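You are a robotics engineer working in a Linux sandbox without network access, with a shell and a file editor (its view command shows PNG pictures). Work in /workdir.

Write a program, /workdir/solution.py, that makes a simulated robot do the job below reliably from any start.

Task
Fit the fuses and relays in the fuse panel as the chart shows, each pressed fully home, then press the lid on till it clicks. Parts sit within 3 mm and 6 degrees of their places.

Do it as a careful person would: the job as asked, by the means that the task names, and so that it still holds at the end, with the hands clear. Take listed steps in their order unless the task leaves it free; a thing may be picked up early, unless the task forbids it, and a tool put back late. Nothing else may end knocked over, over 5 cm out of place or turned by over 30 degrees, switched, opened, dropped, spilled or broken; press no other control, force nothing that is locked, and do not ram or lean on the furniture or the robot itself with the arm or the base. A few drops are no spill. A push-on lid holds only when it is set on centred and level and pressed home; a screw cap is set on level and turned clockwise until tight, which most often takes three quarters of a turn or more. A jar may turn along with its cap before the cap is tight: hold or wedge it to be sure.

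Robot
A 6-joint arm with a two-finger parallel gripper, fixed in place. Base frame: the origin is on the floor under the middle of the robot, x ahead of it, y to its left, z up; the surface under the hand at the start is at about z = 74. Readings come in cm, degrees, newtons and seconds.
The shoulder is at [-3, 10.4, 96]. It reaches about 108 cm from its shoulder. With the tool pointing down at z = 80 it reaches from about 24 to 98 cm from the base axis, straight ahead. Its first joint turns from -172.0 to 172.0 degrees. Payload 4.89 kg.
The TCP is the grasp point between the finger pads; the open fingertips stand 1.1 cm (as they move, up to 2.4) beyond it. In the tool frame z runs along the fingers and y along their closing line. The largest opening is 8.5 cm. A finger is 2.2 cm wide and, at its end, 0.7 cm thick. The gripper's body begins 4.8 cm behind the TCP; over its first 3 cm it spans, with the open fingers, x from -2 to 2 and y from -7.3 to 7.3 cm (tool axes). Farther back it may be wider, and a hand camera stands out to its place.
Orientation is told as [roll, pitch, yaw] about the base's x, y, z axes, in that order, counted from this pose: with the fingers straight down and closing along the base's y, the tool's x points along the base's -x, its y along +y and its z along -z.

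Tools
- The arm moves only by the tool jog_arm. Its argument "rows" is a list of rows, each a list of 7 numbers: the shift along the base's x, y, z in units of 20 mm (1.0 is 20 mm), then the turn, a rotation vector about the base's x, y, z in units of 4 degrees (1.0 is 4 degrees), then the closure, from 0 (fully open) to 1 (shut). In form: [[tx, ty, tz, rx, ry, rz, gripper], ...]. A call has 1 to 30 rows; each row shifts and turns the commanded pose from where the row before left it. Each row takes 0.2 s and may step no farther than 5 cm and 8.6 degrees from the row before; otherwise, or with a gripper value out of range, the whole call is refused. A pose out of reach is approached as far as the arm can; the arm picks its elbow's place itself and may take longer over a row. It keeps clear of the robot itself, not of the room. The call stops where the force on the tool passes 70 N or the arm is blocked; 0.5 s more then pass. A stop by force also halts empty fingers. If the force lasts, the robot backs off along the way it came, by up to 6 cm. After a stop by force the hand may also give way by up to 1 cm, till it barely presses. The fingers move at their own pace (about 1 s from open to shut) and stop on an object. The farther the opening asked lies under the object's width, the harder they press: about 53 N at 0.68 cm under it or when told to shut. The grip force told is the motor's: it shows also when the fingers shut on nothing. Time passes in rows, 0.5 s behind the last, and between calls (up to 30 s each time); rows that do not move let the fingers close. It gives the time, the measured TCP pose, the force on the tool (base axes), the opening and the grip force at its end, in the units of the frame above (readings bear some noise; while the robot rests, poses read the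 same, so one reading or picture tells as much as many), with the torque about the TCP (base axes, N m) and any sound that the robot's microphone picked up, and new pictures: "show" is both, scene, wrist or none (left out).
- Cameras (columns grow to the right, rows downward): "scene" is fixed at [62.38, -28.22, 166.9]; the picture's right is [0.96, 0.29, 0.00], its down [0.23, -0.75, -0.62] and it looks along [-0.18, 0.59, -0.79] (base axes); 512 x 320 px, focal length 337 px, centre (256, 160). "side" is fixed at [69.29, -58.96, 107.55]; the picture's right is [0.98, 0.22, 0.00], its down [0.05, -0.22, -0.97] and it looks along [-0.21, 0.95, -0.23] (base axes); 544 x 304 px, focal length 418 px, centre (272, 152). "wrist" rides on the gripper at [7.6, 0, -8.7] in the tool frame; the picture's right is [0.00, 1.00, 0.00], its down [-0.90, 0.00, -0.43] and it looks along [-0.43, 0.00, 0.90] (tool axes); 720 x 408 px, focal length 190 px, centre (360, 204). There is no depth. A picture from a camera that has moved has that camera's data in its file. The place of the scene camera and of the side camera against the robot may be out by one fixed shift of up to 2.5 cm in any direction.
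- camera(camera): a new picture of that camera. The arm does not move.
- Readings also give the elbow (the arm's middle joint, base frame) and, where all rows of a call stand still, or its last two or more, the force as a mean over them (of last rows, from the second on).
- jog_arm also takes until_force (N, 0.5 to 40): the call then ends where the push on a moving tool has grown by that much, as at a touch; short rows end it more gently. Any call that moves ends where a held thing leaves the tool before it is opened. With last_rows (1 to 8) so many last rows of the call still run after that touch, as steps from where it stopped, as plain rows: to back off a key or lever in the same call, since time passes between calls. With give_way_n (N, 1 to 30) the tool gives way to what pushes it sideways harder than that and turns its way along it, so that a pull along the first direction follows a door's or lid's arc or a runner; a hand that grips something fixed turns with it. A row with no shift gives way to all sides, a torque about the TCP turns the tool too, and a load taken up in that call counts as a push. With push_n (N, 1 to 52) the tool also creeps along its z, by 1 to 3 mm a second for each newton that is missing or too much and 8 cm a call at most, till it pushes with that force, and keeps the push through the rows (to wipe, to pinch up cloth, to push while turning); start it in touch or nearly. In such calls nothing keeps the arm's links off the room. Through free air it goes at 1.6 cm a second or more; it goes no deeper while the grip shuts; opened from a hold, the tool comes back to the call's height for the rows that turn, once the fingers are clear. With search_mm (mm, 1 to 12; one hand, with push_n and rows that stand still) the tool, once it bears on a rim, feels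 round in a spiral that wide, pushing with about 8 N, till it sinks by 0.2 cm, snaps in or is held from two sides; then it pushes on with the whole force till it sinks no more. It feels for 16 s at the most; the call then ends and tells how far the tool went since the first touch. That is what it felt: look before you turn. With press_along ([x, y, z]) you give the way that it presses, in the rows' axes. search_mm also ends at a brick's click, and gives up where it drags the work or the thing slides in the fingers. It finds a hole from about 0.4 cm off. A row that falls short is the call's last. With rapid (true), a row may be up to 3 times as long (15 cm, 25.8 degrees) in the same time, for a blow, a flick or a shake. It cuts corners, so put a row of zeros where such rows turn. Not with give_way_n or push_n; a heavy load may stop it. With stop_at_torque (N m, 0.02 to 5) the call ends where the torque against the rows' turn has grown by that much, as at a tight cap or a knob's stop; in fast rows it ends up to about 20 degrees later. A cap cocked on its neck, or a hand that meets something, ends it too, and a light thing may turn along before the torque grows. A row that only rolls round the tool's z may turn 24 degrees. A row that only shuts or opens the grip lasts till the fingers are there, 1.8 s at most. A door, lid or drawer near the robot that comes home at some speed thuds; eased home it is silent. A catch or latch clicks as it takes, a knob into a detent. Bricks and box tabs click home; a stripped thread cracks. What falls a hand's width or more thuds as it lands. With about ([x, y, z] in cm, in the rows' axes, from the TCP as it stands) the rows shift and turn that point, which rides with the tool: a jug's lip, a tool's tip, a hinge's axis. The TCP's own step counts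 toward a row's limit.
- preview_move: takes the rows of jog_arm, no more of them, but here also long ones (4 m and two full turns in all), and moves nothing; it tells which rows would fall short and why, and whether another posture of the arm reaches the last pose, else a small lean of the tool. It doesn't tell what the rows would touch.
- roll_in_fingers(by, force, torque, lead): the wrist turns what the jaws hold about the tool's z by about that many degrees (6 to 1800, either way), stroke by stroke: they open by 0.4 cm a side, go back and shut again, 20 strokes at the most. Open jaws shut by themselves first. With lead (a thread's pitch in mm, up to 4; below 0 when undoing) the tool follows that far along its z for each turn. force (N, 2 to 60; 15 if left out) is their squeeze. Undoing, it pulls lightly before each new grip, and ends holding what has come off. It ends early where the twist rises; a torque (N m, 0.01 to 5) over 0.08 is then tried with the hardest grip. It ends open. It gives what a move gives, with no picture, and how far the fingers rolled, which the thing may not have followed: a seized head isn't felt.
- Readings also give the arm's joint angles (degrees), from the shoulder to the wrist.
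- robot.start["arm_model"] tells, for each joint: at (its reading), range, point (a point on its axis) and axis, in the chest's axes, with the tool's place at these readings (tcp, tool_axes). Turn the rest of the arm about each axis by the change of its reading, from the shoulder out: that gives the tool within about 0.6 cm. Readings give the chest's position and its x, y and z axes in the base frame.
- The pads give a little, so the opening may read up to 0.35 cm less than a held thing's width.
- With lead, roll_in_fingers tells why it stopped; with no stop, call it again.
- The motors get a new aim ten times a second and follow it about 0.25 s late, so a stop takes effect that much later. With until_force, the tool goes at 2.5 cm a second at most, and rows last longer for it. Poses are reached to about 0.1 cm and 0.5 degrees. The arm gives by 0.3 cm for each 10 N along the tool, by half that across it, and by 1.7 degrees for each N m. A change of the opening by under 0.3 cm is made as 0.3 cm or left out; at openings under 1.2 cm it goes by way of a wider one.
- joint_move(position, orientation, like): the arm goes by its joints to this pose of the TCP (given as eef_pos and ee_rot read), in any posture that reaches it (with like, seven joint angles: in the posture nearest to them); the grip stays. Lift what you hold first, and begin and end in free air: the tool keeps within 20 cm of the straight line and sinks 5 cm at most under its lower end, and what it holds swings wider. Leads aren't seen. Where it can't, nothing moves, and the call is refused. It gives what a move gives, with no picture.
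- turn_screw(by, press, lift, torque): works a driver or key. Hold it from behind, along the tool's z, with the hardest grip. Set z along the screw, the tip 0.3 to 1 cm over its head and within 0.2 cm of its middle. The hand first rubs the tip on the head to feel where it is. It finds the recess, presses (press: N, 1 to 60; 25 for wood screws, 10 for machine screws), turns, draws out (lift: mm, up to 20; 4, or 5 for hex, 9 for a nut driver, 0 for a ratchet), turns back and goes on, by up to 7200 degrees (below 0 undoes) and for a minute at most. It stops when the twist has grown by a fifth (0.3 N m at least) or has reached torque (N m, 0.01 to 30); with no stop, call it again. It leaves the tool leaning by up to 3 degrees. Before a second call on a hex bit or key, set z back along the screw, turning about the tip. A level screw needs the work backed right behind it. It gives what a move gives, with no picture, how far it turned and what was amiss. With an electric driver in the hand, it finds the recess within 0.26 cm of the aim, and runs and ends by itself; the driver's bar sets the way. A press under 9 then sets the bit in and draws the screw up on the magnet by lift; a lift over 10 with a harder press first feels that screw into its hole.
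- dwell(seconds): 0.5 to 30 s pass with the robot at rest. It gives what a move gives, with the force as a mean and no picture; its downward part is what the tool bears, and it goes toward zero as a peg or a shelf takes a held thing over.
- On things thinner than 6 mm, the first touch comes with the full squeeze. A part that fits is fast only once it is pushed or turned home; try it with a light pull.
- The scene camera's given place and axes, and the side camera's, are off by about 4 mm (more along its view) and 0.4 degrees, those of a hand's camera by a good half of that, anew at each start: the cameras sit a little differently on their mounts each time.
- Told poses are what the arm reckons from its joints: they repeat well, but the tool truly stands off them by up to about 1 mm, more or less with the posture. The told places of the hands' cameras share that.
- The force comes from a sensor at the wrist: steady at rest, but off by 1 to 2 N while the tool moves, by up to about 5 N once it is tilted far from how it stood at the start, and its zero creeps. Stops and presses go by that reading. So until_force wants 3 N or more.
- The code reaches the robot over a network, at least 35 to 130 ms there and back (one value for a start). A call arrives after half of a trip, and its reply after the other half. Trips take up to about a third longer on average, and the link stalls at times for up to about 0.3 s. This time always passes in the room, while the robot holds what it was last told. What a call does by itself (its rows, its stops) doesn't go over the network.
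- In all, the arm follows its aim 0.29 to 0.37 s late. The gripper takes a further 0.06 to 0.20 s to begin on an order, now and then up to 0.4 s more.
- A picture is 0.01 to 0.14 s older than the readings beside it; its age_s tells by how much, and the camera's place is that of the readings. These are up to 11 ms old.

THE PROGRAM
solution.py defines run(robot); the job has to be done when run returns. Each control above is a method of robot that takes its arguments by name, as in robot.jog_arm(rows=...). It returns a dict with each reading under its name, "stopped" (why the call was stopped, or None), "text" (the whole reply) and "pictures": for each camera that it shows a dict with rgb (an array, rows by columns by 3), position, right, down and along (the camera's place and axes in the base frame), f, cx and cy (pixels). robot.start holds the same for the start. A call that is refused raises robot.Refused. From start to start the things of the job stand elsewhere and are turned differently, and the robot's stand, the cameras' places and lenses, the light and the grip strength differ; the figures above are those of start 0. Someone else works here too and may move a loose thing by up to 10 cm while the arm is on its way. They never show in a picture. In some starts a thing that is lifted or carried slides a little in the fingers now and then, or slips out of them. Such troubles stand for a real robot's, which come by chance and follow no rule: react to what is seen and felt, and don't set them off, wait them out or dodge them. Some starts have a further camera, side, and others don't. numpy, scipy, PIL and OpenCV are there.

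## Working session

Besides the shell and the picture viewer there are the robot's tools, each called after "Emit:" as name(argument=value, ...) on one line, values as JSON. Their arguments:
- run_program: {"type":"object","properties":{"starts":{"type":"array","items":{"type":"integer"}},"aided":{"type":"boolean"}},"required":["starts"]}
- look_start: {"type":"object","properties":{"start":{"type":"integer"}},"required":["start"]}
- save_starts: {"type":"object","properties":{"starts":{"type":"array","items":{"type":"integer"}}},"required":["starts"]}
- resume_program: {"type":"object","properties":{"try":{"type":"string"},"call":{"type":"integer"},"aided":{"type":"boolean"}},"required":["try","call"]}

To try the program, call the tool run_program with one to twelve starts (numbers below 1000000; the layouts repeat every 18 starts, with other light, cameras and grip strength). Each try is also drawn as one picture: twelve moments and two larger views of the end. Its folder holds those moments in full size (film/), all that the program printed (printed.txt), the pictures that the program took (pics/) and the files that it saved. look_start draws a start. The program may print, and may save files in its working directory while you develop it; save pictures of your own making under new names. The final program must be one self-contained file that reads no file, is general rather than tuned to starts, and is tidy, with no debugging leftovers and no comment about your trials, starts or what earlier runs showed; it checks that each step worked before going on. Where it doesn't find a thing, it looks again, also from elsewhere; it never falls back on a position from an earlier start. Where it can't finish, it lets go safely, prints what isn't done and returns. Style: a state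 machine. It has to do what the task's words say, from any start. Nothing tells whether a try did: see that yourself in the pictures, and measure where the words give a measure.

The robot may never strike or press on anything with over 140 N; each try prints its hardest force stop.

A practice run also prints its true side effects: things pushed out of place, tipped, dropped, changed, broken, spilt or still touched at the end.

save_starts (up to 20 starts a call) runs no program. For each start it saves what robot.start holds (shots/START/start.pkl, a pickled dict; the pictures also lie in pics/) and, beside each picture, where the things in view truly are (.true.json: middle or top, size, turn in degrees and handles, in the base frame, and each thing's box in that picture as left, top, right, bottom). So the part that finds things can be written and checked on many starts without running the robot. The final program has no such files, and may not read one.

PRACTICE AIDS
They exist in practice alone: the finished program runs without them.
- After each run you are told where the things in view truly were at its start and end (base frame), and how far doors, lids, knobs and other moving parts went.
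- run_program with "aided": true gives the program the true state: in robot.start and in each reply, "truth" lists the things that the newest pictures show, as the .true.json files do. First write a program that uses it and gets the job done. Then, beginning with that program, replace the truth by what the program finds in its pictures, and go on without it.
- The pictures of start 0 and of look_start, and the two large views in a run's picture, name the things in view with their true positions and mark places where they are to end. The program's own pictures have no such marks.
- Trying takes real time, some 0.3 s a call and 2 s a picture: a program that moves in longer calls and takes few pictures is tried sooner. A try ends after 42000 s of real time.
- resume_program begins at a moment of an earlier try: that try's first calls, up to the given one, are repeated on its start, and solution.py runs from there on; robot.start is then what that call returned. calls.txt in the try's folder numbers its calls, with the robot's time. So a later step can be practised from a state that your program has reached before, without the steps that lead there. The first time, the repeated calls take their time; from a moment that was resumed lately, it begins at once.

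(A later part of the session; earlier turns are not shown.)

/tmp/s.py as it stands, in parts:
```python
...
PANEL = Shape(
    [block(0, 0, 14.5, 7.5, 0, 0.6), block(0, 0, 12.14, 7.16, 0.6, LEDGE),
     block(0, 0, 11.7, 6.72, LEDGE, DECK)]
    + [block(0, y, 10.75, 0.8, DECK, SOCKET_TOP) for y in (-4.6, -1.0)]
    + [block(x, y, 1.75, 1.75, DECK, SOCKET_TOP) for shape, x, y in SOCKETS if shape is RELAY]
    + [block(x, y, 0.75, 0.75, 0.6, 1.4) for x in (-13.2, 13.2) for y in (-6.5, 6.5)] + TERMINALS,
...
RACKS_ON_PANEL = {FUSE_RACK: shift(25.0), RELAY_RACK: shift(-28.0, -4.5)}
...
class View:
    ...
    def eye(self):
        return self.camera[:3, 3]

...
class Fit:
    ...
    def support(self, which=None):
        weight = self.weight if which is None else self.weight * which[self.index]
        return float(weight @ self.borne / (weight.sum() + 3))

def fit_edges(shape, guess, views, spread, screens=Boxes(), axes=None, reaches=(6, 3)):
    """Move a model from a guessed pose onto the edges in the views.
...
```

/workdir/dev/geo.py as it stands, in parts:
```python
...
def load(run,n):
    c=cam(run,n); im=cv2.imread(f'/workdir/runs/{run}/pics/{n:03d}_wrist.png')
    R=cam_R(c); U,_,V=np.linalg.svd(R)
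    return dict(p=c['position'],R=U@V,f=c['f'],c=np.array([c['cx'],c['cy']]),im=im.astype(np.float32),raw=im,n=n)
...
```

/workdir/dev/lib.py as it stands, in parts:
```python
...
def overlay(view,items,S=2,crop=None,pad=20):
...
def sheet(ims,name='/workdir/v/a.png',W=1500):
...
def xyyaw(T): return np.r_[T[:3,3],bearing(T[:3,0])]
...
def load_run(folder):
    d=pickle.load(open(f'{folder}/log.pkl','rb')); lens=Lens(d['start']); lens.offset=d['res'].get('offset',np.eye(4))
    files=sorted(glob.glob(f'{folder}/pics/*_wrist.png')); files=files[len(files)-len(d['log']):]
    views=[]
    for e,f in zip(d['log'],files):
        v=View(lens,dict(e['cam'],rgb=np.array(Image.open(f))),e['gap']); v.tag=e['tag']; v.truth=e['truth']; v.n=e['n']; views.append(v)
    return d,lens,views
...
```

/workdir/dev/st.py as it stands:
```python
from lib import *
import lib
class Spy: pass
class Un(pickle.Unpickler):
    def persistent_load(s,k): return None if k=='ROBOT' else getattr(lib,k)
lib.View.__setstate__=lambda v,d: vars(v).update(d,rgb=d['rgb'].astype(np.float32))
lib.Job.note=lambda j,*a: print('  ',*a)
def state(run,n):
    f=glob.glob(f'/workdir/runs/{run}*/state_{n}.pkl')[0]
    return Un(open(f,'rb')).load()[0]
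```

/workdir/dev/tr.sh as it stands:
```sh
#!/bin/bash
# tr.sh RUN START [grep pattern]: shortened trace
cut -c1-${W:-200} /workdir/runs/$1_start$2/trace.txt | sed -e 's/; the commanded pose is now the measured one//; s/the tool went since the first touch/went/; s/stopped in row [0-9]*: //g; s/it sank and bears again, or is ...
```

Emit:
run_program(starts=[18,26,4,6,7,9,10,11,12,13,14,15], aided=true)

```text
start 18: the program ran to its end; ended at 1958 s after 823 calls; force stops 0; side effects: none; picture: runs/014_start18/film.png
truly, at the start (base frame, cm): black relay middle [17.3, 53.8, 75.4], turned 133.0 degrees; brown relay middle [35.3, 46.4, 75.7], turned -135.0 degrees; purple relay middle [26.9, 41.4, 75.4], turned 84.0 degrees; white relay middle [20.1, 70.4, 75.4], turned 176.0 degrees; orange fuse middle [54.1, 53.8, 74.4], turned 18.0 degrees; green fuse middle [80.8, 25.1, 74.7], turned 104.0 degrees; blue fuse middle [41.7, 16.0, 74.4], turned 151.0 degrees; yellow fuse middle [51.4, 17.0, 74.4], turned -61.0 degrees; red fuse middle [88.2, 26.2, 74.4], turned 39.0 degrees; green fuse middle [43.4, 35.6, 74.4], turned 18.0 degrees; yellow fuse middle [77.8, 30.9, 74.4], turned -134.0 degrees; red fuse middle [63.8, 29.1, 74.8], turned 45.0 degrees; yellow fuse middle [71.2, 32.4, 74.5], turned -132.0 degrees; orange fuse middle [66.4, 13.2, 74.7], turned 9.0 degrees; green fuse middle [79.2, 12.6, 74.4], turned -103.0 degrees; blue fuse middle [80.2, 9.5, 74.4], turned 77.0 degrees
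truly, at the end (base frame, cm): black relay middle [49.9, 47.9, 79.2], turned -45.0 degrees; brown relay middle [53.7, 44.1, 79.1], turned -45.0 degrees; purple relay middle [57.5, 40.3, 79.2], turned -45.0 degrees; white relay middle [61.3, 36.5, 79.2], turned -46.0 degrees; orange fuse middle [51.1, 35.1, 78.9], turned -45.0 degrees; green fuse middle [48.5, 42.7, 78.9], turned 135.0 degrees; blue fuse middle [56.2, 30.0, 78.9], turned 135.0 degrees; yellow fuse middle [53.6, 37.6, 78.9], turned 135.0 degrees; red fuse middle [56.2, 35.1, 78.9], turned 135.0 degrees; green fuse middle [53.6, 32.5, 78.9], turned -45.0 degrees; orange fuse middle [46.0, 45.2, 78.9], turned -45.0 degrees; green fuse middle [58.7, 32.5, 78.9], turned -45.0 degrees; blue fuse middle [51.1, 40.2, 78.9], turned -45.0 degrees; fuse panel lid middle [53.0, 39.6, 79.9], turned -45.0 degrees; chart middle [73.2, 59.7, 87.3], turned -55.0 degrees
All fuses and relays are in their sockets and the lid is on.
calls 823 pics 180 wall 1777 cpu 134

start 26: the program ran to its end; ended at 2083 s after 835 calls; force stops 0; side effects: none; picture: runs/014_start26/film.png
truly, at the start (base frame, cm): black relay middle [81.5, 39.5, 75.4], turned -80.0 degrees; brown relay middle [59.9, 26.5, 75.4], turned -35.0 degrees; purple relay middle [54.0, 42.2, 75.4], turned 54.0 degrees; white relay middle [44.1, 39.7, 75.4], turned 51.0 degrees; orange fuse middle [88.7, 5.5, 74.4], turned 17.0 degrees; green fuse middle [108.1, 24.6, 74.4], turned -178.0 degrees; blue fuse middle [80.2, 12.2, 74.5], turned -109.0 degrees; yellow fuse middle [94.1, 29.0, 74.4], turned -80.0 degrees; red fuse middle [89.2, 36.8, 74.4], turned 148.0 degrees; green fuse middle [62.4, 20.7, 74.4], turned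 40.0 degrees; yellow fuse middle [97.7, 23.3, 74.5], turned 81.0 degrees; red fuse middle [84.1, 26.1, 74.4], turned 130.0 degrees; yellow fuse middle [97.9, 9.6, 74.4], turned -96.0 degrees; orange fuse middle [75.6, 3.6, 74.4], turned 52.0 degrees; green fuse middle [71.0, 19.6, 74.4], turned 167.0 degrees; blue fuse middle [72.4, 5.3, 74.4], turned 178.0 degrees
truly, at the end (base frame, cm): black relay middle [67.5, 44.3, 79.2], turned -45.0 degrees; brown relay middle [71.4, 40.5, 79.2], turned -45.0 degrees; purple relay middle [75.2, 36.7, 79.1], turned -45.0 degrees; white relay middle [79.0, 32.9, 79.2], turned -45.0 degrees; orange fuse middle [63.7, 41.7, 78.9], turned -45.0 degrees; green fuse middle [76.4, 29.0, 78.9], turned -45.0 degrees; blue fuse middle [73.8, 26.5, 78.9], turned -45.0 degrees; yellow fuse middle [61.1, 39.2, 78.9], turned -45.0 degrees; red fuse middle [89.2, 36.8, 74.4], turned 148.0 degrees; green fuse middle [66.2, 39.2, 78.9], turned -45.0 degrees; yellow fuse middle [66.2, 34.1, 78.9], turned -45.0 degrees; red fuse middle [63.6, 36.6, 78.9], turned -45.0 degrees; yellow fuse middle [71.3, 34.1, 78.9], turned -45.0 degrees; orange fuse middle [68.7, 31.5, 78.9], turned -45.0 degrees; green fuse middle [71.3, 29.0, 78.9], turned -45.0 degrees; blue fuse middle [68.7, 36.6, 78.9], turned -45.0 degrees
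Not finished: some parts could not be fitted. The lid is not on. Not fitted: red fuse.
calls 835 pics 199 wall 1865 cpu 134

start 4: the program ran to its end; ended at 1938 s after 834 calls; force stops 0; side effects: none; picture: runs/014_start4/film.png
truly, at the start (base frame, cm): black relay middle [42.1, 34.1, 75.4], turned -140.0 degrees; brown relay middle [36.3, 30.0, 75.4], turned -53.0 degrees; purple relay middle [26.4, 41.7, 75.4], turned -129.0 degrees; white relay middle [19.8, 57.0, 75.4], turned 41.0 degrees; orange fuse middle [64.1, 15.9, 74.9], turned -87.0 degrees; green fuse middle [44.6, 25.0, 74.4], turned -54.0 degrees; blue fuse middle [60.3, 4.6, 74.4], turned -153.0 degrees; yellow fuse middle [61.4, 47.9, 74.4], turned 50.0 degrees; red fuse middle [52.8, 25.1, 74.4], turned 53.0 degrees; green fuse middle [47.0, 30.8, 74.4], turned -82.0 degrees; yellow fuse middle [80.1, 26.1, 74.7], turned 3.0 degrees; red fuse middle [68.6, 41.5, 74.4], turned -63.0 degrees; yellow fuse middle [91.1, 30.4, 74.4], turned 80.0 degrees; orange fuse middle [49.2, 9.1, 74.4], turned 24.0 degrees; green fuse middle [72.1, 36.0, 74.4], turned -30.0 degrees; blue fuse middle [83.7, 11.3, 74.4], turned 116.0 degrees
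truly, at the end (base frame, cm): black relay middle [49.9, 47.9, 79.2], turned -45.0 degrees; brown relay middle [53.7, 44.0, 79.1], turned -46.0 degrees; purple relay middle [57.5, 40.2, 79.2], turned -46.0 degrees; white relay middle [61.3, 36.4, 79.1], turned -45.0 degrees; orange fuse middle [51.0, 35.1, 78.9], turned 135.0 degrees; green fuse middle [58.7, 32.5, 78.9], turned -45.0 degrees; blue fuse middle [56.1, 30.0, 78.9], turned 135.0 degrees; yellow fuse middle [43.4, 42.7, 78.9], turned 135.0 degrees; red fuse middle [46.0, 40.2, 78.9], turned 135.0 degrees; green fuse middle [48.5, 42.7, 78.9], turned 135.0 degrees; yellow fuse middle [48.5, 37.6, 78.9], turned -45.0 degrees; red fuse middle [56.1, 35.1, 78.9], turned 135.0 degrees; yellow fuse middle [53.6, 37.6, 78.9], turned 135.0 degrees; orange fuse middle [45.9, 45.3, 78.9], turned 135.0 degrees; green fuse middle [53.6, 32.5, 78.9], turned 135.0 degrees; blue fuse middle [51.1, 40.1, 78.9], turned 135.0 degrees
All fuses and relays are in their sockets and the lid is on.
calls 834 pics 188 wall 1785 cpu 134

start 6: the program ran to its end; ended at 2277 s after 889 calls; force stops 0; side effects: none; picture: runs/014_start6/film.png
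truly, at the start (base frame, cm): black relay middle [46.1, 33.1, 75.4], turned -177.0 degrees; brown relay middle [50.1, 21.2, 75.4], turned 58.0 degrees; purple relay middle [25.5, 41.6, 75.4], turned 138.0 degrees; white relay middle [33.7, 34.1, 75.4], turned 45.0 degrees; orange fuse middle [65.9, 11.9, 74.4], turned -61.0 degrees; green fuse middle [92.6, 12.5, 74.8], turned 137.0 degrees; blue fuse middle [102.2, 6.7, 74.4], turned 164.0 degrees; yellow fuse middle [70.7, 40.4, 74.4], turned -93.0 degrees; red fuse middle [85.3, 24.2, 74.4], turned 158.0 degrees; green fuse middle [93.9, -0.6, 74.4], turned 119.0 degrees; yellow fuse middle [59.6, 16.6, 74.4], turned 38.0 degrees; red fuse middle [75.5, 5.8, 74.8], turned 45.0 degrees; yellow fuse middle [71.2, 0.3, 74.4], turned 85.0 degrees; orange fuse middle [80.9, 28.5, 74.4], turned 57.0 degrees; green fuse middle [85.9, 19.8, 74.4], turned -133.0 degrees; blue fuse middle [89.0, -4.1, 74.4], turned 120.0 degrees
truly, at the end (base frame, cm): black relay middle [64.0, 33.7, 79.1], turned -45.0 degrees; brown relay middle [67.9, 29.9, 79.2], turned -45.0 degrees; purple relay middle [71.6, 26.0, 79.2], turned -45.0 degrees; white relay middle [75.5, 22.3, 79.2], turned -45.0 degrees; orange fuse middle [65.2, 20.9, 78.9], turned -45.0 degrees; green fuse middle [62.7, 28.5, 78.9], turned -45.0 degrees; blue fuse middle [65.2, 26.0, 78.9], turned -45.0 degrees; yellow fuse middle [62.7, 23.5, 78.9], turned -45.0 degrees; red fuse middle [60.1, 26.0, 78.9], turned -45.0 degrees; green fuse middle [72.9, 18.4, 78.9], turned -45.0 degrees; yellow fuse middle [57.6, 28.6, 78.9], turned -45.0 degrees; red fuse middle [70.3, 20.9, 78.9], turned -45.0 degrees; yellow fuse middle [67.8, 23.5, 78.9], turned -45.0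 degrees; orange fuse middle [60.1, 31.1, 78.9], turned -45.0 degrees; green fuse middle [67.8, 18.4, 78.9], turned -45.0 degrees; blue fuse middle [70.3, 15.8, 78.9], turned -45.0 degrees
All fuses and relays are in their sockets and the lid is on.
calls 889 pics 192 wall 2084 cpu 149

start 7: the program ran to its end; ended at 2141 s after 887 calls; force stops 0; side effects: none; picture: runs/014_start7/film.png
truly, at the start (base frame, cm): black relay middle [21.8, 36.9, 75.4], turned -86.0 degrees; brown relay middle [48.6, 51.7, 75.4], turned 128.0 degrees; purple relay middle [37.9, 31.7, 75.4], turned 96.0 degrees; white relay middle [57.7, 50.6, 75.4], turned -68.0 degrees; orange fuse middle [51.1, 17.5, 74.4], turned 150.0 degrees; green fuse middle [69.3, 41.0, 74.4], turned -75.0 degrees; blue fuse middle [84.2, 26.1, 74.4], turned -115.0 degrees; yellow fuse middle [48.3, 29.3, 74.4], turned 156.0 degrees; red fuse middle [73.8, 36.6, 74.4], turned 44.0 degrees; green fuse middle [88.7, 21.0, 74.4], turned -118.0 degrees; yellow fuse middle [54.4, 23.0, 74.4], turned -34.0 degrees; red fuse middle [88.9, 9.1, 74.4], turned -56.0 degrees; yellow fuse middle [62.2, 12.2, 74.4], turned -162.0 degrees; orange fuse middle [65.6, 5.6, 74.4], turned 170.0 degrees; green fuse middle [71.2, 34.9, 74.4], turned -56.0 degrees; blue fuse middle [98.4, 15.2, 74.4], turned -90.0 degrees
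truly, at the end (base frame, cm): black relay middle [56.9, 40.8, 79.1], turned -45.0 degrees; brown relay middle [60.7, 37.0, 79.1], turned -45.0 degrees; purple relay middle [64.6, 33.1, 79.2], turned -45.0 degrees; white relay middle [68.4, 29.4, 79.1], turned -45.0 degrees; orange fuse middle [58.1, 28.0, 78.9], turned 135.0 degrees; blue fuse middle [63.2, 22.9, 78.9], turned 135.0 degrees; yellow fuse middle [50.5, 35.7, 78.9], turned -45.0 degrees; red fuse middle [53.0, 33.1, 78.9], turned -45.0 degrees; green fuse middle [65.8, 25.4, 78.9], turned 135.0 degrees; yellow fuse middle [55.6, 30.5, 78.9], turned 135.0 degrees; red fuse middle [63.2, 28.0, 78.9], turned -45.0 degrees; yellow fuse middle [60.7, 30.5, 78.9], turned 135.0 degrees; orange fuse middle [53.0, 38.2, 78.9], turned 135.0 degrees; blue fuse middle [58.1, 33.1, 78.9], turned -45.0 degrees; fuse panel lid middle [60.1, 32.5, 79.9], turned -45.0 degrees; chart middle [88.2, 42.1, 87.3], turned -45.0 degrees
All fuses and relays are in their sockets and the lid is on.
calls 887 pics 200 wall 1973 cpu 170

start 9: the program ran to its end; ended at 2059 s after 860 calls; force stops 0; side effects: none; picture: runs/014_start9/film.png
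truly, at the start (base frame, cm): black relay middle [35.4, 20.6, 75.4], turned -156.0 degrees; brown relay middle [24.9, 69.1, 75.4], turned 68.0 degrees; purple relay middle [29.0, 34.6, 75.4], turned -113.0 degrees; white relay middle [23.3, 43.5, 75.4], turned 153.0 degrees; orange fuse middle [48.1, 7.9, 74.4], turned -20.0 degrees; green fuse middle [76.1, -1.7, 74.4], turned -70.0 degrees; blue fuse middle [67.7, 34.7, 74.4], turned 0.0 degrees; yellow fuse middle [55.6, 3.4, 74.4], turned -33.0 degrees; red fuse middle [42.0, 23.4, 74.4], turned 106.0 degrees; green fuse middle [75.7, 27.1, 74.4], turned -122.0 degrees; yellow fuse middle [45.6, 14.2, 74.4], turned -177.0 degrees; red fuse middle [66.1, 21.5, 74.4], turned -147.0 degrees; yellow fuse middle [80.3, 12.1, 74.4], turned 130.0 degrees; orange fuse middle [58.6, 45.2, 74.4], turned 56.0 degrees; green fuse middle [37.9, 29.9, 74.4], turned 103.0 degrees; blue fuse middle [82.7, 22.9, 74.4], turned -53.0 degrees
truly, at the end (base frame, cm): black relay middle [49.8, 40.8, 79.2], turned -45.0 degrees; brown relay middle [53.7, 37.0, 79.2], turned -45.0 degrees; purple relay middle [57.5, 33.2, 79.1], turned -45.0 degrees; white relay middle [61.3, 29.3, 79.2], turned -45.0 degrees; orange fuse middle [46.0, 38.2, 78.9], turned -45.0 degrees; green fuse middle [58.7, 25.4, 78.9], turned 135.0 degrees; blue fuse middle [56.2, 22.9, 78.9], turned -45.0 degrees; yellow fuse middle [48.5, 30.5, 78.9], turned -45.0 degrees; red fuse middle [56.2, 28.0, 78.9], turned 135.0 degrees; green fuse middle [48.5, 35.6, 78.9], turned 135.0 degrees; yellow fuse middle [43.4, 35.6, 78.9], turned -45.0 degrees; red fuse middle [46.0, 33.1, 78.9], turned -45.0 degrees; yellow fuse middle [53.6, 30.5, 78.9], turned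 135.0 degrees; orange fuse middle [51.1, 28.0, 78.9], turned 135.0 degrees; green fuse middle [53.6, 25.4, 78.9], turned 135.0 degrees; blue fuse middle [51.1, 33.1, 78.9], turned 135.0 degrees
All fuses and relays are in their sockets and the lid is on.
calls 860 pics 195 wall 1863 cpu 148

start 10: the program ran to its end; ended at 2297 s after 920 calls; force stops 1, the hardest at 70 N; side effects: none; picture: runs/014_start10/film.png
truly, at the start (base frame, cm): black relay middle [45.4, 28.1, 75.4], turned -44.0 degrees; brown relay middle [39.9, 39.6, 75.4], turned 136.0 degrees; purple relay middle [57.9, 48.2, 75.4], turned 175.0 degrees; white relay middle [32.7, 45.3, 75.4], turned -153.0 degrees; orange fuse middle [61.5, 2.7, 74.4], turned -169.0 degrees; green fuse middle [97.2, 4.4, 74.4], turned 133.0 degrees; blue fuse middle [61.9, 15.2, 74.4], turned 168.0 degrees; yellow fuse middle [104.3, 11.4, 74.4], turned -122.0 degrees; red fuse middle [69.9, -1.4, 74.4], turned -105.0 degrees; green fuse middle [78.5, 24.4, 75.2], turned 123.0 degrees; yellow fuse middle [75.1, 19.0, 74.8], turned -132.0 degrees; red fuse middle [55.1, 25.1, 74.4], turned 173.0 degrees; yellow fuse middle [102.9, 23.1, 74.4], turned 139.0 degrees; orange fuse middle [90.4, 2.6, 74.4], turned -157.0 degrees; green fuse middle [79.8, -1.0, 74.4], turned 110.0 degrees; blue fuse middle [88.2, 25.5, 74.6], turned -69.0 degrees
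truly, at the end (base frame, cm): black relay middle [64.0, 40.9, 79.2], turned -45.0 degrees; brown relay middle [67.8, 37.0, 79.1], turned -45.0 degrees; purple relay middle [71.6, 33.2, 79.1], turned -45.0 degrees; white relay middle [75.4, 29.4, 79.1], turned -45.0 degrees; orange fuse middle [65.2, 28.0, 78.9], turned -45.0 degrees; green fuse middle [72.8, 25.5, 78.9], turned -45.0 degrees; blue fuse middle [65.2, 33.1, 78.9], turned -45.0 degrees; yellow fuse middle [67.7, 30.6, 78.9], turned 135.0 degrees; red fuse middle [70.3, 28.0, 78.9], turned -45.0 degrees; green fuse middle [67.7, 25.5, 78.9], turned -45.0 degrees; yellow fuse middle [57.6, 35.6, 78.9], turned 135.0 degrees; red fuse middle [60.1, 33.1, 78.9], turned -45.0 degrees; yellow fuse middle [62.7, 30.5, 78.9], turned -45.0 degrees; orange fuse middle [60.1, 38.2, 78.9], turned -45.0 degrees; green fuse middle [62.7, 35.7, 78.9], turned -45.0 degrees; blue fuse middle [70.3, 22.9, 78.9], turned -45.0 degrees
All fuses and relays are in their sockets and the lid is on.
calls 920 pics 206 wall 2062 cpu 144

start 11: the program ran to its end; ended at 2703 s after 1066 calls; force stops 0; side effects: none; picture: runs/014_start11/film.png
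truly, at the start (base frame, cm): black relay middle [61.1, 56.8, 75.4], turned 116.0 degrees; brown relay middle [32.7, 41.3, 75.4], turned 25.0 degrees; purple relay middle [32.3, 49.3, 75.4], turned -149.0 degrees; white relay middle [52.7, 39.5, 76.0], turned 109.0 degrees; orange fuse middle [71.6, -0.3, 74.4], turned 25.0 degrees; green fuse middle [52.1, 27.8, 74.4], turned -128.0 degrees; blue fuse middle [78.6, 36.5, 74.4], turned -102.0 degrees; yellow fuse middle [85.5, 26.3, 74.5], turned 19.0 degrees; red fuse middle [84.2, 33.2, 74.4], turned -78.0 degrees; green fuse middle [105.1, 17.3, 74.4], turned 62.0 degrees; yellow fuse middle [102.5, 6.3, 74.4], turned 127.0 degrees; red fuse middle [95.6, 15.9, 74.5], turned 40.0 degrees; yellow fuse middle [63.6, 17.8, 74.4], turned 163.0 degrees; orange fuse middle [72.2, 43.1, 74.4], turned 117.0 degrees; green fuse middle [92.1, 21.3, 74.7], turned -171.0 degrees; blue fuse middle [79.9, -1.8, 74.4], turned 154.0 degrees
truly, at the end (base frame, cm): black relay middle [64.0, 40.8, 79.1], turned -45.0 degrees; brown relay middle [67.8, 36.9, 79.2], turned -45.0 degrees; purple relay middle [71.6, 33.2, 79.1], turned -45.0 degrees; white relay middle [75.4, 29.3, 79.2], turned -45.0 degrees; orange fuse middle [60.1, 38.2, 78.9], turned -45.0 degrees; green fuse middle [67.7, 25.5, 79.0], turned -45.0 degrees; blue fuse middle [70.3, 22.9, 78.9], turned -45.0 degrees; yellow fuse middle [57.6, 35.6, 78.9], turned -45.0 degrees; red fuse middle [60.1, 33.1, 78.9], turned -45.0 degrees; green fuse middle [62.7, 35.6, 78.9], turned -45.0 degrees; yellow fuse middle [67.7, 30.6, 78.9], turned -45.0 degrees; red fuse middle [70.3, 28.0, 78.9], turned -45.0 degrees; yellow fuse middle [62.7, 30.5, 78.9], turned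 -45.0 degrees; orange fuse middle [65.2, 28.0, 78.9], turned -45.0 degrees; green fuse middle [72.8, 25.5, 78.9], turned -45.0 degrees; blue fuse middle [65.2, 33.1, 78.9], turned -45.0 degrees
All fuses and relays are in their sockets and the lid is on.
calls 1066 pics 234 wall 2370 cpu 203

start 12: the program ran to its end; ended at 2131 s after 886 calls; force stops 0; side effects: none; picture: runs/014_start12/film.png
truly, at the start (base frame, cm): black relay middle [42.5, 28.5, 75.4], turned 129.0 degrees; brown relay middle [38.1, 14.9, 75.4], turned 37.0 degrees; purple relay middle [26.6, 57.6, 75.4], turned 110.0 degrees; white relay middle [29.6, 32.0, 75.4], turned 154.0 degrees; orange fuse middle [85.5, -4.8, 74.4], turned 1.0 degrees; green fuse middle [63.9, 1.4, 74.4], turned -27.0 degrees; blue fuse middle [72.2, 15.8, 75.0], turned 102.0 degrees; yellow fuse middle [48.8, 17.7, 74.4], turned 133.0 degrees; red fuse middle [87.7, 2.8, 74.4], turned -40.0 degrees; green fuse middle [80.4, 17.5, 74.8], turned -98.0 degrees; yellow fuse middle [73.0, -0.1, 74.8], turned -2.0 degrees; red fuse middle [53.2, 14.8, 74.4], turned -142.0 degrees; yellow fuse middle [67.9, 12.1, 75.1], turned 36.0 degrees; orange fuse middle [71.9, 28.0, 74.4], turned 21.0 degrees; green fuse middle [77.5, 23.5, 74.4], turned 119.0 degrees; blue fuse middle [55.7, 7.2, 74.4], turned -94.0 degrees
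truly, at the end (base frame, cm): black relay middle [56.9, 33.8, 79.2], turned -45.0 degrees; brown relay middle [60.8, 29.9, 79.1], turned -45.0 degrees; purple relay middle [64.6, 26.1, 79.2], turned -45.0 degrees; white relay middle [68.4, 22.3, 79.1], turned -46.0 degrees; orange fuse middle [53.0, 31.1, 78.9], turned -45.0 degrees; green fuse middle [65.8, 18.4, 78.9], turned 135.0 degrees; blue fuse middle [63.2, 15.9, 78.9], turned 135.0 degrees; yellow fuse middle [55.6, 23.5, 78.9], turned -45.0 degrees; red fuse middle [63.2, 20.9, 78.9], turned 135.0 degrees; green fuse middle [55.6, 28.6, 78.9], turned -45.0 degrees; yellow fuse middle [60.7, 23.5, 78.9], turned -45.0 degrees; red fuse middle [53.0, 26.0, 78.9], turned 135.0 degrees; yellow fuse middle [50.5, 28.6, 78.9], turned -45.0 degrees; orange fuse middle [58.1, 20.9, 78.9], turned 135.0 degrees; green fuse middle [60.7, 18.4, 78.9], turned 135.0 degrees; blue fuse middle [58.1, 26.0, 78.9], turned 135.0 degrees
All fuses and relays are in their sockets and the lid is on.
calls 886 pics 199 wall 1980 cpu 201

start 13: the program ran to its end; ended at 5019 s after 1788 calls; force stops 0; side effects: fp fuse0 is still touched; picture: runs/014_start13/film.png
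truly, at the start (base frame, cm): black relay middle [41.8, 33.8, 75.4], turned 139.0 degrees; brown relay middle [39.5, 47.0, 75.4], turned -50.0 degrees; purple relay middle [31.1, 35.7, 75.4], turned 136.0 degrees; white relay middle [27.0, 53.5, 75.4], turned 4.0 degrees; orange fuse middle [47.1, 30.9, 74.4], turned -173.0 degrees; green fuse middle [55.3, 24.4, 74.4], turned -138.0 degrees; blue fuse middle [68.6, 18.5, 74.9], turned -55.0 degrees; yellow fuse middle [75.1, 37.7, 74.4], turned -110.0 degrees; red fuse middle [65.1, 9.4, 74.4], turned -26.0 degrees; green fuse middle [70.6, 35.1, 74.7], turned 71.0 degrees; yellow fuse middle [89.5, 26.4, 74.4], turned 147.0 degrees; red fuse middle [54.4, 31.9, 74.4], turned 19.0 degrees; yellow fuse middle [77.7, 15.4, 74.4], turned 62.0 degrees; orange fuse middle [69.2, 49.2, 74.4], turned 170.0 degrees; green fuse middle [71.7, 43.9, 74.4], turned 95.0 degrees; blue fuse middle [62.2, 54.5, 74.4], turned 89.0 degrees
truly, at the end (base frame, cm): black relay middle [40.5, 32.3, 75.9], turned 133.0 degrees; brown relay middle [31.9, 46.6, 75.9], turned 151.0 degrees; purple relay middle [23.6, 43.7, 75.9], turned 68.0 degrees; white relay middle [26.4, 55.1, 75.9], turned 70.0 degrees; orange fuse middle [69.3, 28.3, 79.0], turned 136.0 degrees; green fuse middle [41.0, 23.8, 74.4], turned -90.0 degrees; blue fuse middle [67.9, 11.3, 74.4], turned -80.0 degrees; yellow fuse middle [75.1, 37.7, 74.4], turned -110.0 degrees; red fuse middle [60.8, 7.0, 74.4], turned -83.0 degrees; green fuse middle [70.6, 35.1, 74.7], turned 71.0 degrees; yellow fuse middle [31.9, 35.9, 74.4], turned -2.0 degrees; red fuse middle [57.9, 15.6, 74.4], turned -73.0 degrees; yellow fuse middle [65.0, 17.0, 74.4], turned -74.0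 degrees; orange fuse middle [38.0, 41.4, 74.4], turned -37.0 degrees; green fuse middle [49.5, 18.4, 74.4], turned -67.0 degrees; fuse panel lid middle [44.3, 78.5, 77.7], turned -101.0 degrees
calls 1788 pics 370 wall 4299 cpu 198

start 14: the program ran to its end; ended at 2154 s after 904 calls; force stops 0; side effects: none; picture: runs/014_start14/film.png
truly, at the start (base frame, cm): black relay middle [39.6, 15.2, 75.4], turned -84.0 degrees; brown relay middle [24.7, 47.9, 75.4], turned -119.0 degrees; purple relay middle [50.5, 34.1, 75.6], turned 45.0 degrees; white relay middle [45.4, 20.4, 75.4], turned 161.0 degrees; orange fuse middle [91.5, -1.5, 74.4], turned -175.0 degrees; green fuse middle [67.6, 34.7, 74.4], turned 38.0 degrees; blue fuse middle [76.9, 14.4, 75.2], turned 165.0 degrees; yellow fuse middle [89.0, 15.7, 74.4], turned 176.0 degrees; red fuse middle [92.2, 10.6, 74.4], turned 146.0 degrees; green fuse middle [69.7, -10.3, 74.4], turned -165.0 degrees; yellow fuse middle [72.7, 30.3, 74.4], turned -32.0 degrees; red fuse middle [86.1, 11.6, 74.9], turned -133.0 degrees; yellow fuse middle [80.6, 21.2, 74.4], turned 50.0 degrees; orange fuse middle [64.8, -4.7, 74.4], turned 149.0 degrees; green fuse middle [80.9, -10.0, 74.4], turned -115.0 degrees; blue fuse middle [57.4, 13.9, 74.4], turned -174.0 degrees
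truly, at the end (base frame, cm): black relay middle [60.5, 30.2, 79.1], turned -45.0 degrees; brown relay middle [64.3, 26.4, 79.2], turned -45.0 degrees; purple relay middle [68.1, 22.6, 79.1], turned -45.0 degrees; white relay middle [71.9, 18.7, 79.1], turned -45.0 degrees; orange fuse middle [56.6, 27.6, 78.9], turned 135.0 degrees; green fuse middle [64.2, 14.9, 78.9], turned 135.0 degrees; blue fuse middle [66.7, 12.3, 78.9], turned 135.0 degrees; yellow fuse middle [59.1, 19.9, 78.9], turned -45.0 degrees; red fuse middle [66.8, 17.4, 78.9], turned -45.0 degrees; green fuse middle [59.1, 25.0, 78.9], turned 135.0 degrees; yellow fuse middle [54.0, 25.0, 78.9], turned -45.0 degrees; red fuse middle [56.6, 22.5, 78.9], turned 135.0 degrees; yellow fuse middle [64.2, 20.0, 78.9], turned -45.0 degrees; orange fuse middle [61.7, 17.4, 78.9], turned 135.0 degrees; green fuse middle [69.3, 14.9, 78.9], turned 135.0 degrees; blue fuse middle [61.6, 22.5, 78.9], turned 135.0 degrees
All fuses and relays are in their sockets and the lid is on.
calls 904 pics 210 wall 1921 cpu 155

start 15: the program ran to its end; ended at 2006 s after 883 calls; force stops 0; side effects: none; picture: runs/014_start15/film.png
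truly, at the start (base frame, cm): black relay middle [25.9, 35.3, 75.4], turned 63.0 degrees; brown relay middle [35.7, 45.7, 75.4], turned 75.0 degrees; purple relay middle [41.1, 23.4, 75.4], turned 63.0 degrees; white relay middle [53.2, 55.5, 75.4], turned -152.0 degrees; orange fuse middle [57.7, 1.2, 74.4], turned -160.0 degrees; green fuse middle [39.8, 34.2, 74.4], turned 84.0 degrees; blue fuse middle [74.5, 11.5, 74.4], turned 54.0 degrees; yellow fuse middle [49.7, 25.0, 74.4], turned -28.0 degrees; red fuse middle [60.4, 20.9, 74.8], turned -138.0 degrees; green fuse middle [73.4, 36.5, 74.4], turned 149.0 degrees; yellow fuse middle [61.4, 49.0, 74.4], turned -6.0 degrees; red fuse middle [66.7, 40.5, 74.4], turned 45.0 degrees; yellow fuse middle [53.0, 20.0, 74.4], turned -96.0 degrees; orange fuse middle [85.4, 25.5, 74.4], turned -66.0 degrees; green fuse middle [52.3, 10.8, 74.4], turned -85.0 degrees; blue fuse middle [80.6, 30.9, 74.4], turned 61.0 degrees
truly, at the end (base frame, cm): black relay middle [49.9, 47.9, 79.1], turned -45.0 degrees; brown relay middle [53.7, 44.1, 79.2], turned -45.0 degrees; purple relay middle [57.5, 40.3, 79.1], turned -45.0 degrees; white relay middle [61.3, 36.4, 79.1], turned -45.0 degrees; orange fuse middle [46.0, 45.2, 78.9], turned 135.0 degrees; green fuse middle [53.6, 32.6, 78.9], turned -45.0 degrees; blue fuse middle [51.1, 40.2, 78.9], turned 135.0 degrees; yellow fuse middle [48.5, 37.6, 78.9], turned 135.0 degrees; red fuse middle [56.2, 35.1, 78.9], turned 135.0 degrees; green fuse middle [48.5, 42.7, 78.9], turned 135.0 degrees; yellow fuse middle [43.4, 42.7, 78.8], turned 135.0 degrees; red fuse middle [46.0, 40.2, 78.9], turned -45.0 degrees; yellow fuse middle [53.6, 37.6, 78.9], turned 135.0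 degrees; orange fuse middle [51.1, 35.1, 78.9], turned 135.0 degrees; green fuse middle [58.7, 32.5, 78.9], turned 135.0 degrees; blue fuse middle [56.2, 30.0, 78.9], turned 135.0 degrees
All fuses and relays are in their sockets and the lid is on.
calls 883 pics 197 wall 1849 cpu 151
```

```bash
cd /workdir; python3 dev/sum.py 014; W=200 dev/tr.sh 014 13 | head -60
```

```text
014_start4 survey:1 inspect:43 take:42 lay:9 stand:16 insert:16 confirm:16 search:1 check_panel:1 find_lid:1 set_lid:1 {}
014_start6 survey:1 inspect:46 take:45 lay:12 stand:16 insert:16 confirm:16 search:1 check_panel:1 find_lid:1 set_lid:1 {}
014_start7 survey:1 inspect:45 take:44 lay:10 stand:17 insert:17 confirm:16 !stopped in row 6: the:1 dropped:2 search:3 !stopped in row 16: the:1 check_panel:1 find_lid:1 set_lid:1 {'white relay': (2, 6)}
014_start9 survey:1 inspect:44 take:43 lay:9 stand:17 !stopped in row 6: the:1 dropped:1 search:2 insert:16 confirm:17 check_panel:2 pressed:1 find_lid:1 set_lid:1 {'red fuse': (1, 5)}
014_start10 survey:1 inspect:44 take:43 lay:9 stand:17 insert:16 confirm:16 pressed:1 !stopped in row 5: the:1 dropped:3 search:4 !stopped in row 6: the:1 !stopped in row 27: the:1 check_panel:1 find_lid:2 take_lid:2 set_lid:2 put_back:1 {'yellow fuse': (2, 4)}
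014_start11 survey:1 inspect:56 take:55 lay:9 stand:16 insert:18 confirm:18 search:2 !stopped in row 30: the:1 dropped:1 pressed:8 !no free way:2 drag:2 check_panel:1 find_lid:1 set_lid:1 {'black relay': (1, 4), 'green fuse': (9, 9)}
014_start12 survey:1 inspect:45 take:44 lay:10 stand:17 insert:17 confirm:17 search:1 check_panel:1 find_lid:1 set_lid:1 {'red fuse': (1, 5)}
014_start13 survey:1 inspect:72 take:72 lay:43 stand:53 insert:12 {'red fuse': (3, 3), 'brown relay': (3, 4), 'blue fuse': (6, 7), 'green fuse': (5, 5), 'orange fuse': (3, 5), 'black relay': (3, 4), 'white relay': (3, 4), 'purple relay': (3, 4), 'yellow fuse': (5, 5)}
014_start14 survey:2 inspect:45 take:45 stand:18 insert:16 confirm:17 lay:10 !stopped in row 24: the:1 dropped:2 search:2 !stopped in row 11: the:1 check_panel:2 pressed:1 find_lid:1 set_lid:1 {}
014_start15 survey:1 inspect:44 take:44 lay:11 !stopped in row 19: the:1 dropped:2 search:2 stand:17 !stopped in row 3: the:1 insert:16 confirm:17 check_panel:2 pressed:1 find_lid:1 set_lid:1 {'yellow fuse': (2, 5)}
014_start18 survey:1 inspect:42 take:42 lay:10 put_back:1 stand:16 insert:16 confirm:16 check_panel:1 find_lid:1 set_lid:1 {'red fuse': (1, 4)}
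014_start26 overview:2 calibrate:2 survey:1 inspect:53 take:52 stand:15 insert:15 confirm:15 lay:6 search:1 !no free way:12 drag:3 {'green fuse': (4, 3), 'red fuse': (12, 0)}
0 pic 0 t 0 overview
 lid 0.91 [-31.91 16.33 0.17]
6 pic 3 t 11.1 calibrate
20 pic 10 t 43.2 read_chart
22 pic 11 t 50.2 survey
 lid 0.5 [-31.25 15.21 0.01]
38 pic 19 t 78.6 choose
38 pic 19 t 78.6 inspect red fuse set 0 mv 0
 refit 1 0.97 0.98 [8.76 -9.77 0.44] [0.89 -0.45 -0. ]
40 pic 20 t 104.3 take red fuse set 0 mv 0
 refit 2 0.97 0.98 [8.74 -9.76 0.44] [0.89 -0.45 -0. ]
 grasp lay 2 4.63 0.6 0.0
47 pic 21 t 118.7 lay red fuse set 0 mv 1
 hold [-0.03 0.01 0.06] [-0.1 -0.02 0.21] 0.91 3.4
 call 51 touch [-0.4 0.4 0.9]
54 pic 22 t 133.4 choose
54 pic 22 t 133.4 inspect red fuse set 0 mv 1
 refit 1 0.91 0.92 [21.97 -19.12 0.44] [-0.46 -0.89 0. ]
56 pic 23 t 137.9 take red fuse set 0 mv 1
 refit 2 0.86 0.81 [21.95 -19.13 0.44] [-0.46 -0.89 0. ]
 grasp stand 0 4.12 -0.39 40.0
63 pic 24 t 152.8 stand red fuse set 0 mv 2
 hold [0.05 0.01 -0.05] [0.02 -0. -0.03] 0.72 2.88
 line up [0.16 -0.02 0.04] 0.52
 call 67 touch [-1.7 1.5 1.4]
 rack touch [-0.03 0.04 1.06]
 call 68 went: [-0.04, 0.06, -0.24] | SANK [-1.67 2.16 
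 rack [-0.16 0.02 0.87] [-1.67 2.16 8.95]
 hold [0.06 0.01 -0.08] [0.02 -0.01 -0.03] 0.77 2.88
 line up [-0.03 -0.05 0.05] 0.46
 call 73 touch [-0.8 1.1 2. ]
 rack touch [0.06 0.04 0.92]
 call 74 went: [0.26, 0.28, -0.15] [-1.77 0.93 8.22]
 rack [0.03 0.37 0.84] [-1.77 0.93 8.22]
75 pic 26 t 197.6 lay red fuse set 1 mv 2
 hold [-0.13 0. 0.21] [0. 0. -0.] 0.64 2.88
 call 79 touch [-1. 0.1 1.2]
82 pic 27 t 212.0 choose
82 pic 27 t 212.0 inspect red fuse set 1 mv 2
 refit 2 0.97 1.01 [21.98 -19.04 0.44] [-0.48 -0.88 0. ]
86 pic 29 t 219.7 take red fuse set 1 mv 2
 refit 3 0.91 0.81 [21.96 -19.04 0.43] [-0.49 -0.87 0. ]
 grasp stand 0 4.12 -0.39 40.0
93 pic 30 t 236.8 stand red fuse set 1 mv 3
 hold [0.07 0.02 -0.07] [0.01 -0.03 -0.01] 0.74 2.88
 line up [0. -0.03 -0. ] 0.42
 call 97 touch [-1.4 1.6 1.1]
 rack touch [0.03 0.05 1.1 ]
 call 98 went: [-0.06, -0.01, 0.0] [-1.65 1.07 8.55]
 rack [-0.03 0.01 1.1 ] [-1.65 1.07 8.55]
 hold [-0.02 0. 0.01] [0.01 -0.01 -0.02] 0.68 2.88
 line up [0.06 -0.02 0.04] 0.45
 call 103 touch [-2.1 0.6 0.7]
 rack touch [-0.02 -0.04 1.03]
 call 104 went: [-0.46, -0.32, -0.04] [-1.95 1.06 8.63]
 rack [-0.13 -0.58 1. ] [-1.95 1.06 8.63]
105 pic 32 t 288.2 lay red fuse set 2 mv 3
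 hold [-0.01 0. 0.06] [0. -0.06 0. ] 0.76 2.88
 call 109 touch [-0.1 0.7 1.9]
112 pic 33 t 303.2 choose
```

```bash
cd /workdir/dev && cat > v16.py <<'E'
from st import *
for r in sorted(glob.glob('/workdir/runs/01[34]_start*')):
    d=pickle.load(open(r+'/log.pkl','rb')); o=d['res']['offset']; P=d['res']['panel']
    print(r[-11:],o[:3,3],Rotation.from_matrix(o[:3,:3]).as_rotvec(degrees=True),xyyaw(P))
d,lens,views=load_run('/workdir/runs/014_start13'); P=d['res']['panel']
ims=[]
for v in views[3:10]:
    f=[fit_edges(s,P@rel,[v],(0.01,)*6,reaches=()).support() for s,rel in {PANEL:np.eye(4),**RACKS_ON_PANEL}.items()]
    print(np.array(f))
    ims.append(overlay(v,[(PANEL,P,(0,0,255))]+[(s,P@rel,(0,255,0)) for s,rel in RACKS_ON_PANEL.items()],S=1))
sheet(ims[:6])
E
python3 v16.py
```

```text
/013_start0 [-0.01 -0.09  0.39] [0.08 0.07 0.16] [ 52.95  39.57  74.03 -44.99]
/013_start1 [-0.32 -0.   -0.02] [-0.2   0.04 -0.07] [ 56.6   29.03  74.09 -45.06]
/013_start2 [ 0.05  0.22 -0.17] [-0.16 -0.05 -0.01] [ 56.58  43.08  74.01 -45.04]
/013_start3 [ 0.04 -0.01 -0.19] [-0.12  0.06  0.14] [ 67.3   32.51  74.08 -45.13]
/013_start5 [-0.03 -0.03 -0.1 ] [-0.09  0.06 -0.12] [ 60.13  25.57  74.05 -45.07]
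/013_start8 [-0.03  0.06  0.21] [-0.07  0.1   0.17] [ 70.67  36.02  74.01 -44.89]
014_start10 [ 0.21 -0.05 -0.18] [ 0.17 -0.09 -0.07] [ 67.13  32.53  74.02 -45.09]
014_start11 [ 0.38 -0.06  0.06] [-0.1  0.2 -0. ] [ 67.11  32.58  73.59 -44.99]
014_start12 [ 0.14 -0.21  0.56] [ 0.23 -0.19 -0.03] [ 60.12  25.4   74.04 -45.08]
014_start13 [ 0.04  0.14 -0.2 ] [ 0.08  0.01 -0.09] [ 55.24  44.48  74.05 -44.96]
014_start14 [-0.07 -0.09 -0.01] [ 0.    0.12 -0.16] [ 63.58  21.95  74.08 -44.92]
014_start15 [ 0.05 -0.15  0.07] [-0.06  0.14 -0.06] [ 53.02  39.58  74.11 -44.95]
014_start18 [-0.12 -0.01  0.3 ] [-0.08  0.13 -0.16] [ 53.02  39.52  74.03 -45.05]
014_start26 [ 0.36 -0.31 -0.81] [-0.03  0.22  0.07] [ 70.7   36.09  74.01 -45.1 ]
/014_start4 [-0.11  0.02 -0.08] [ 0.17 -0.02  0.1 ] [ 52.98  39.61  74.04 -45.08]
/014_start6 [ 0.11 -0.12  0.4 ] [-0.07  0.06  0.04] [ 67.04  25.39  73.94 -44.89]
/014_start7 [ 0.23 -0.02 -0.13] [ 0.   -0.17 -0.04] [ 60.15  32.51  74.06 -45.04]
/014_start9 [-0.11  0.29 -0.05] [-0.03  0.3   0.12] [ 53.15  32.56  74.11 -45.02]
[0.64 0.   0.69]
[0.7  0.29 0.39]
[0.62 0.46 0.51]
[0.69 0.54 0.47]
[0.69 0.62 0.  ]
[0.61 0.59 0.  ]
[0.66 0.52 0.5 ]
```

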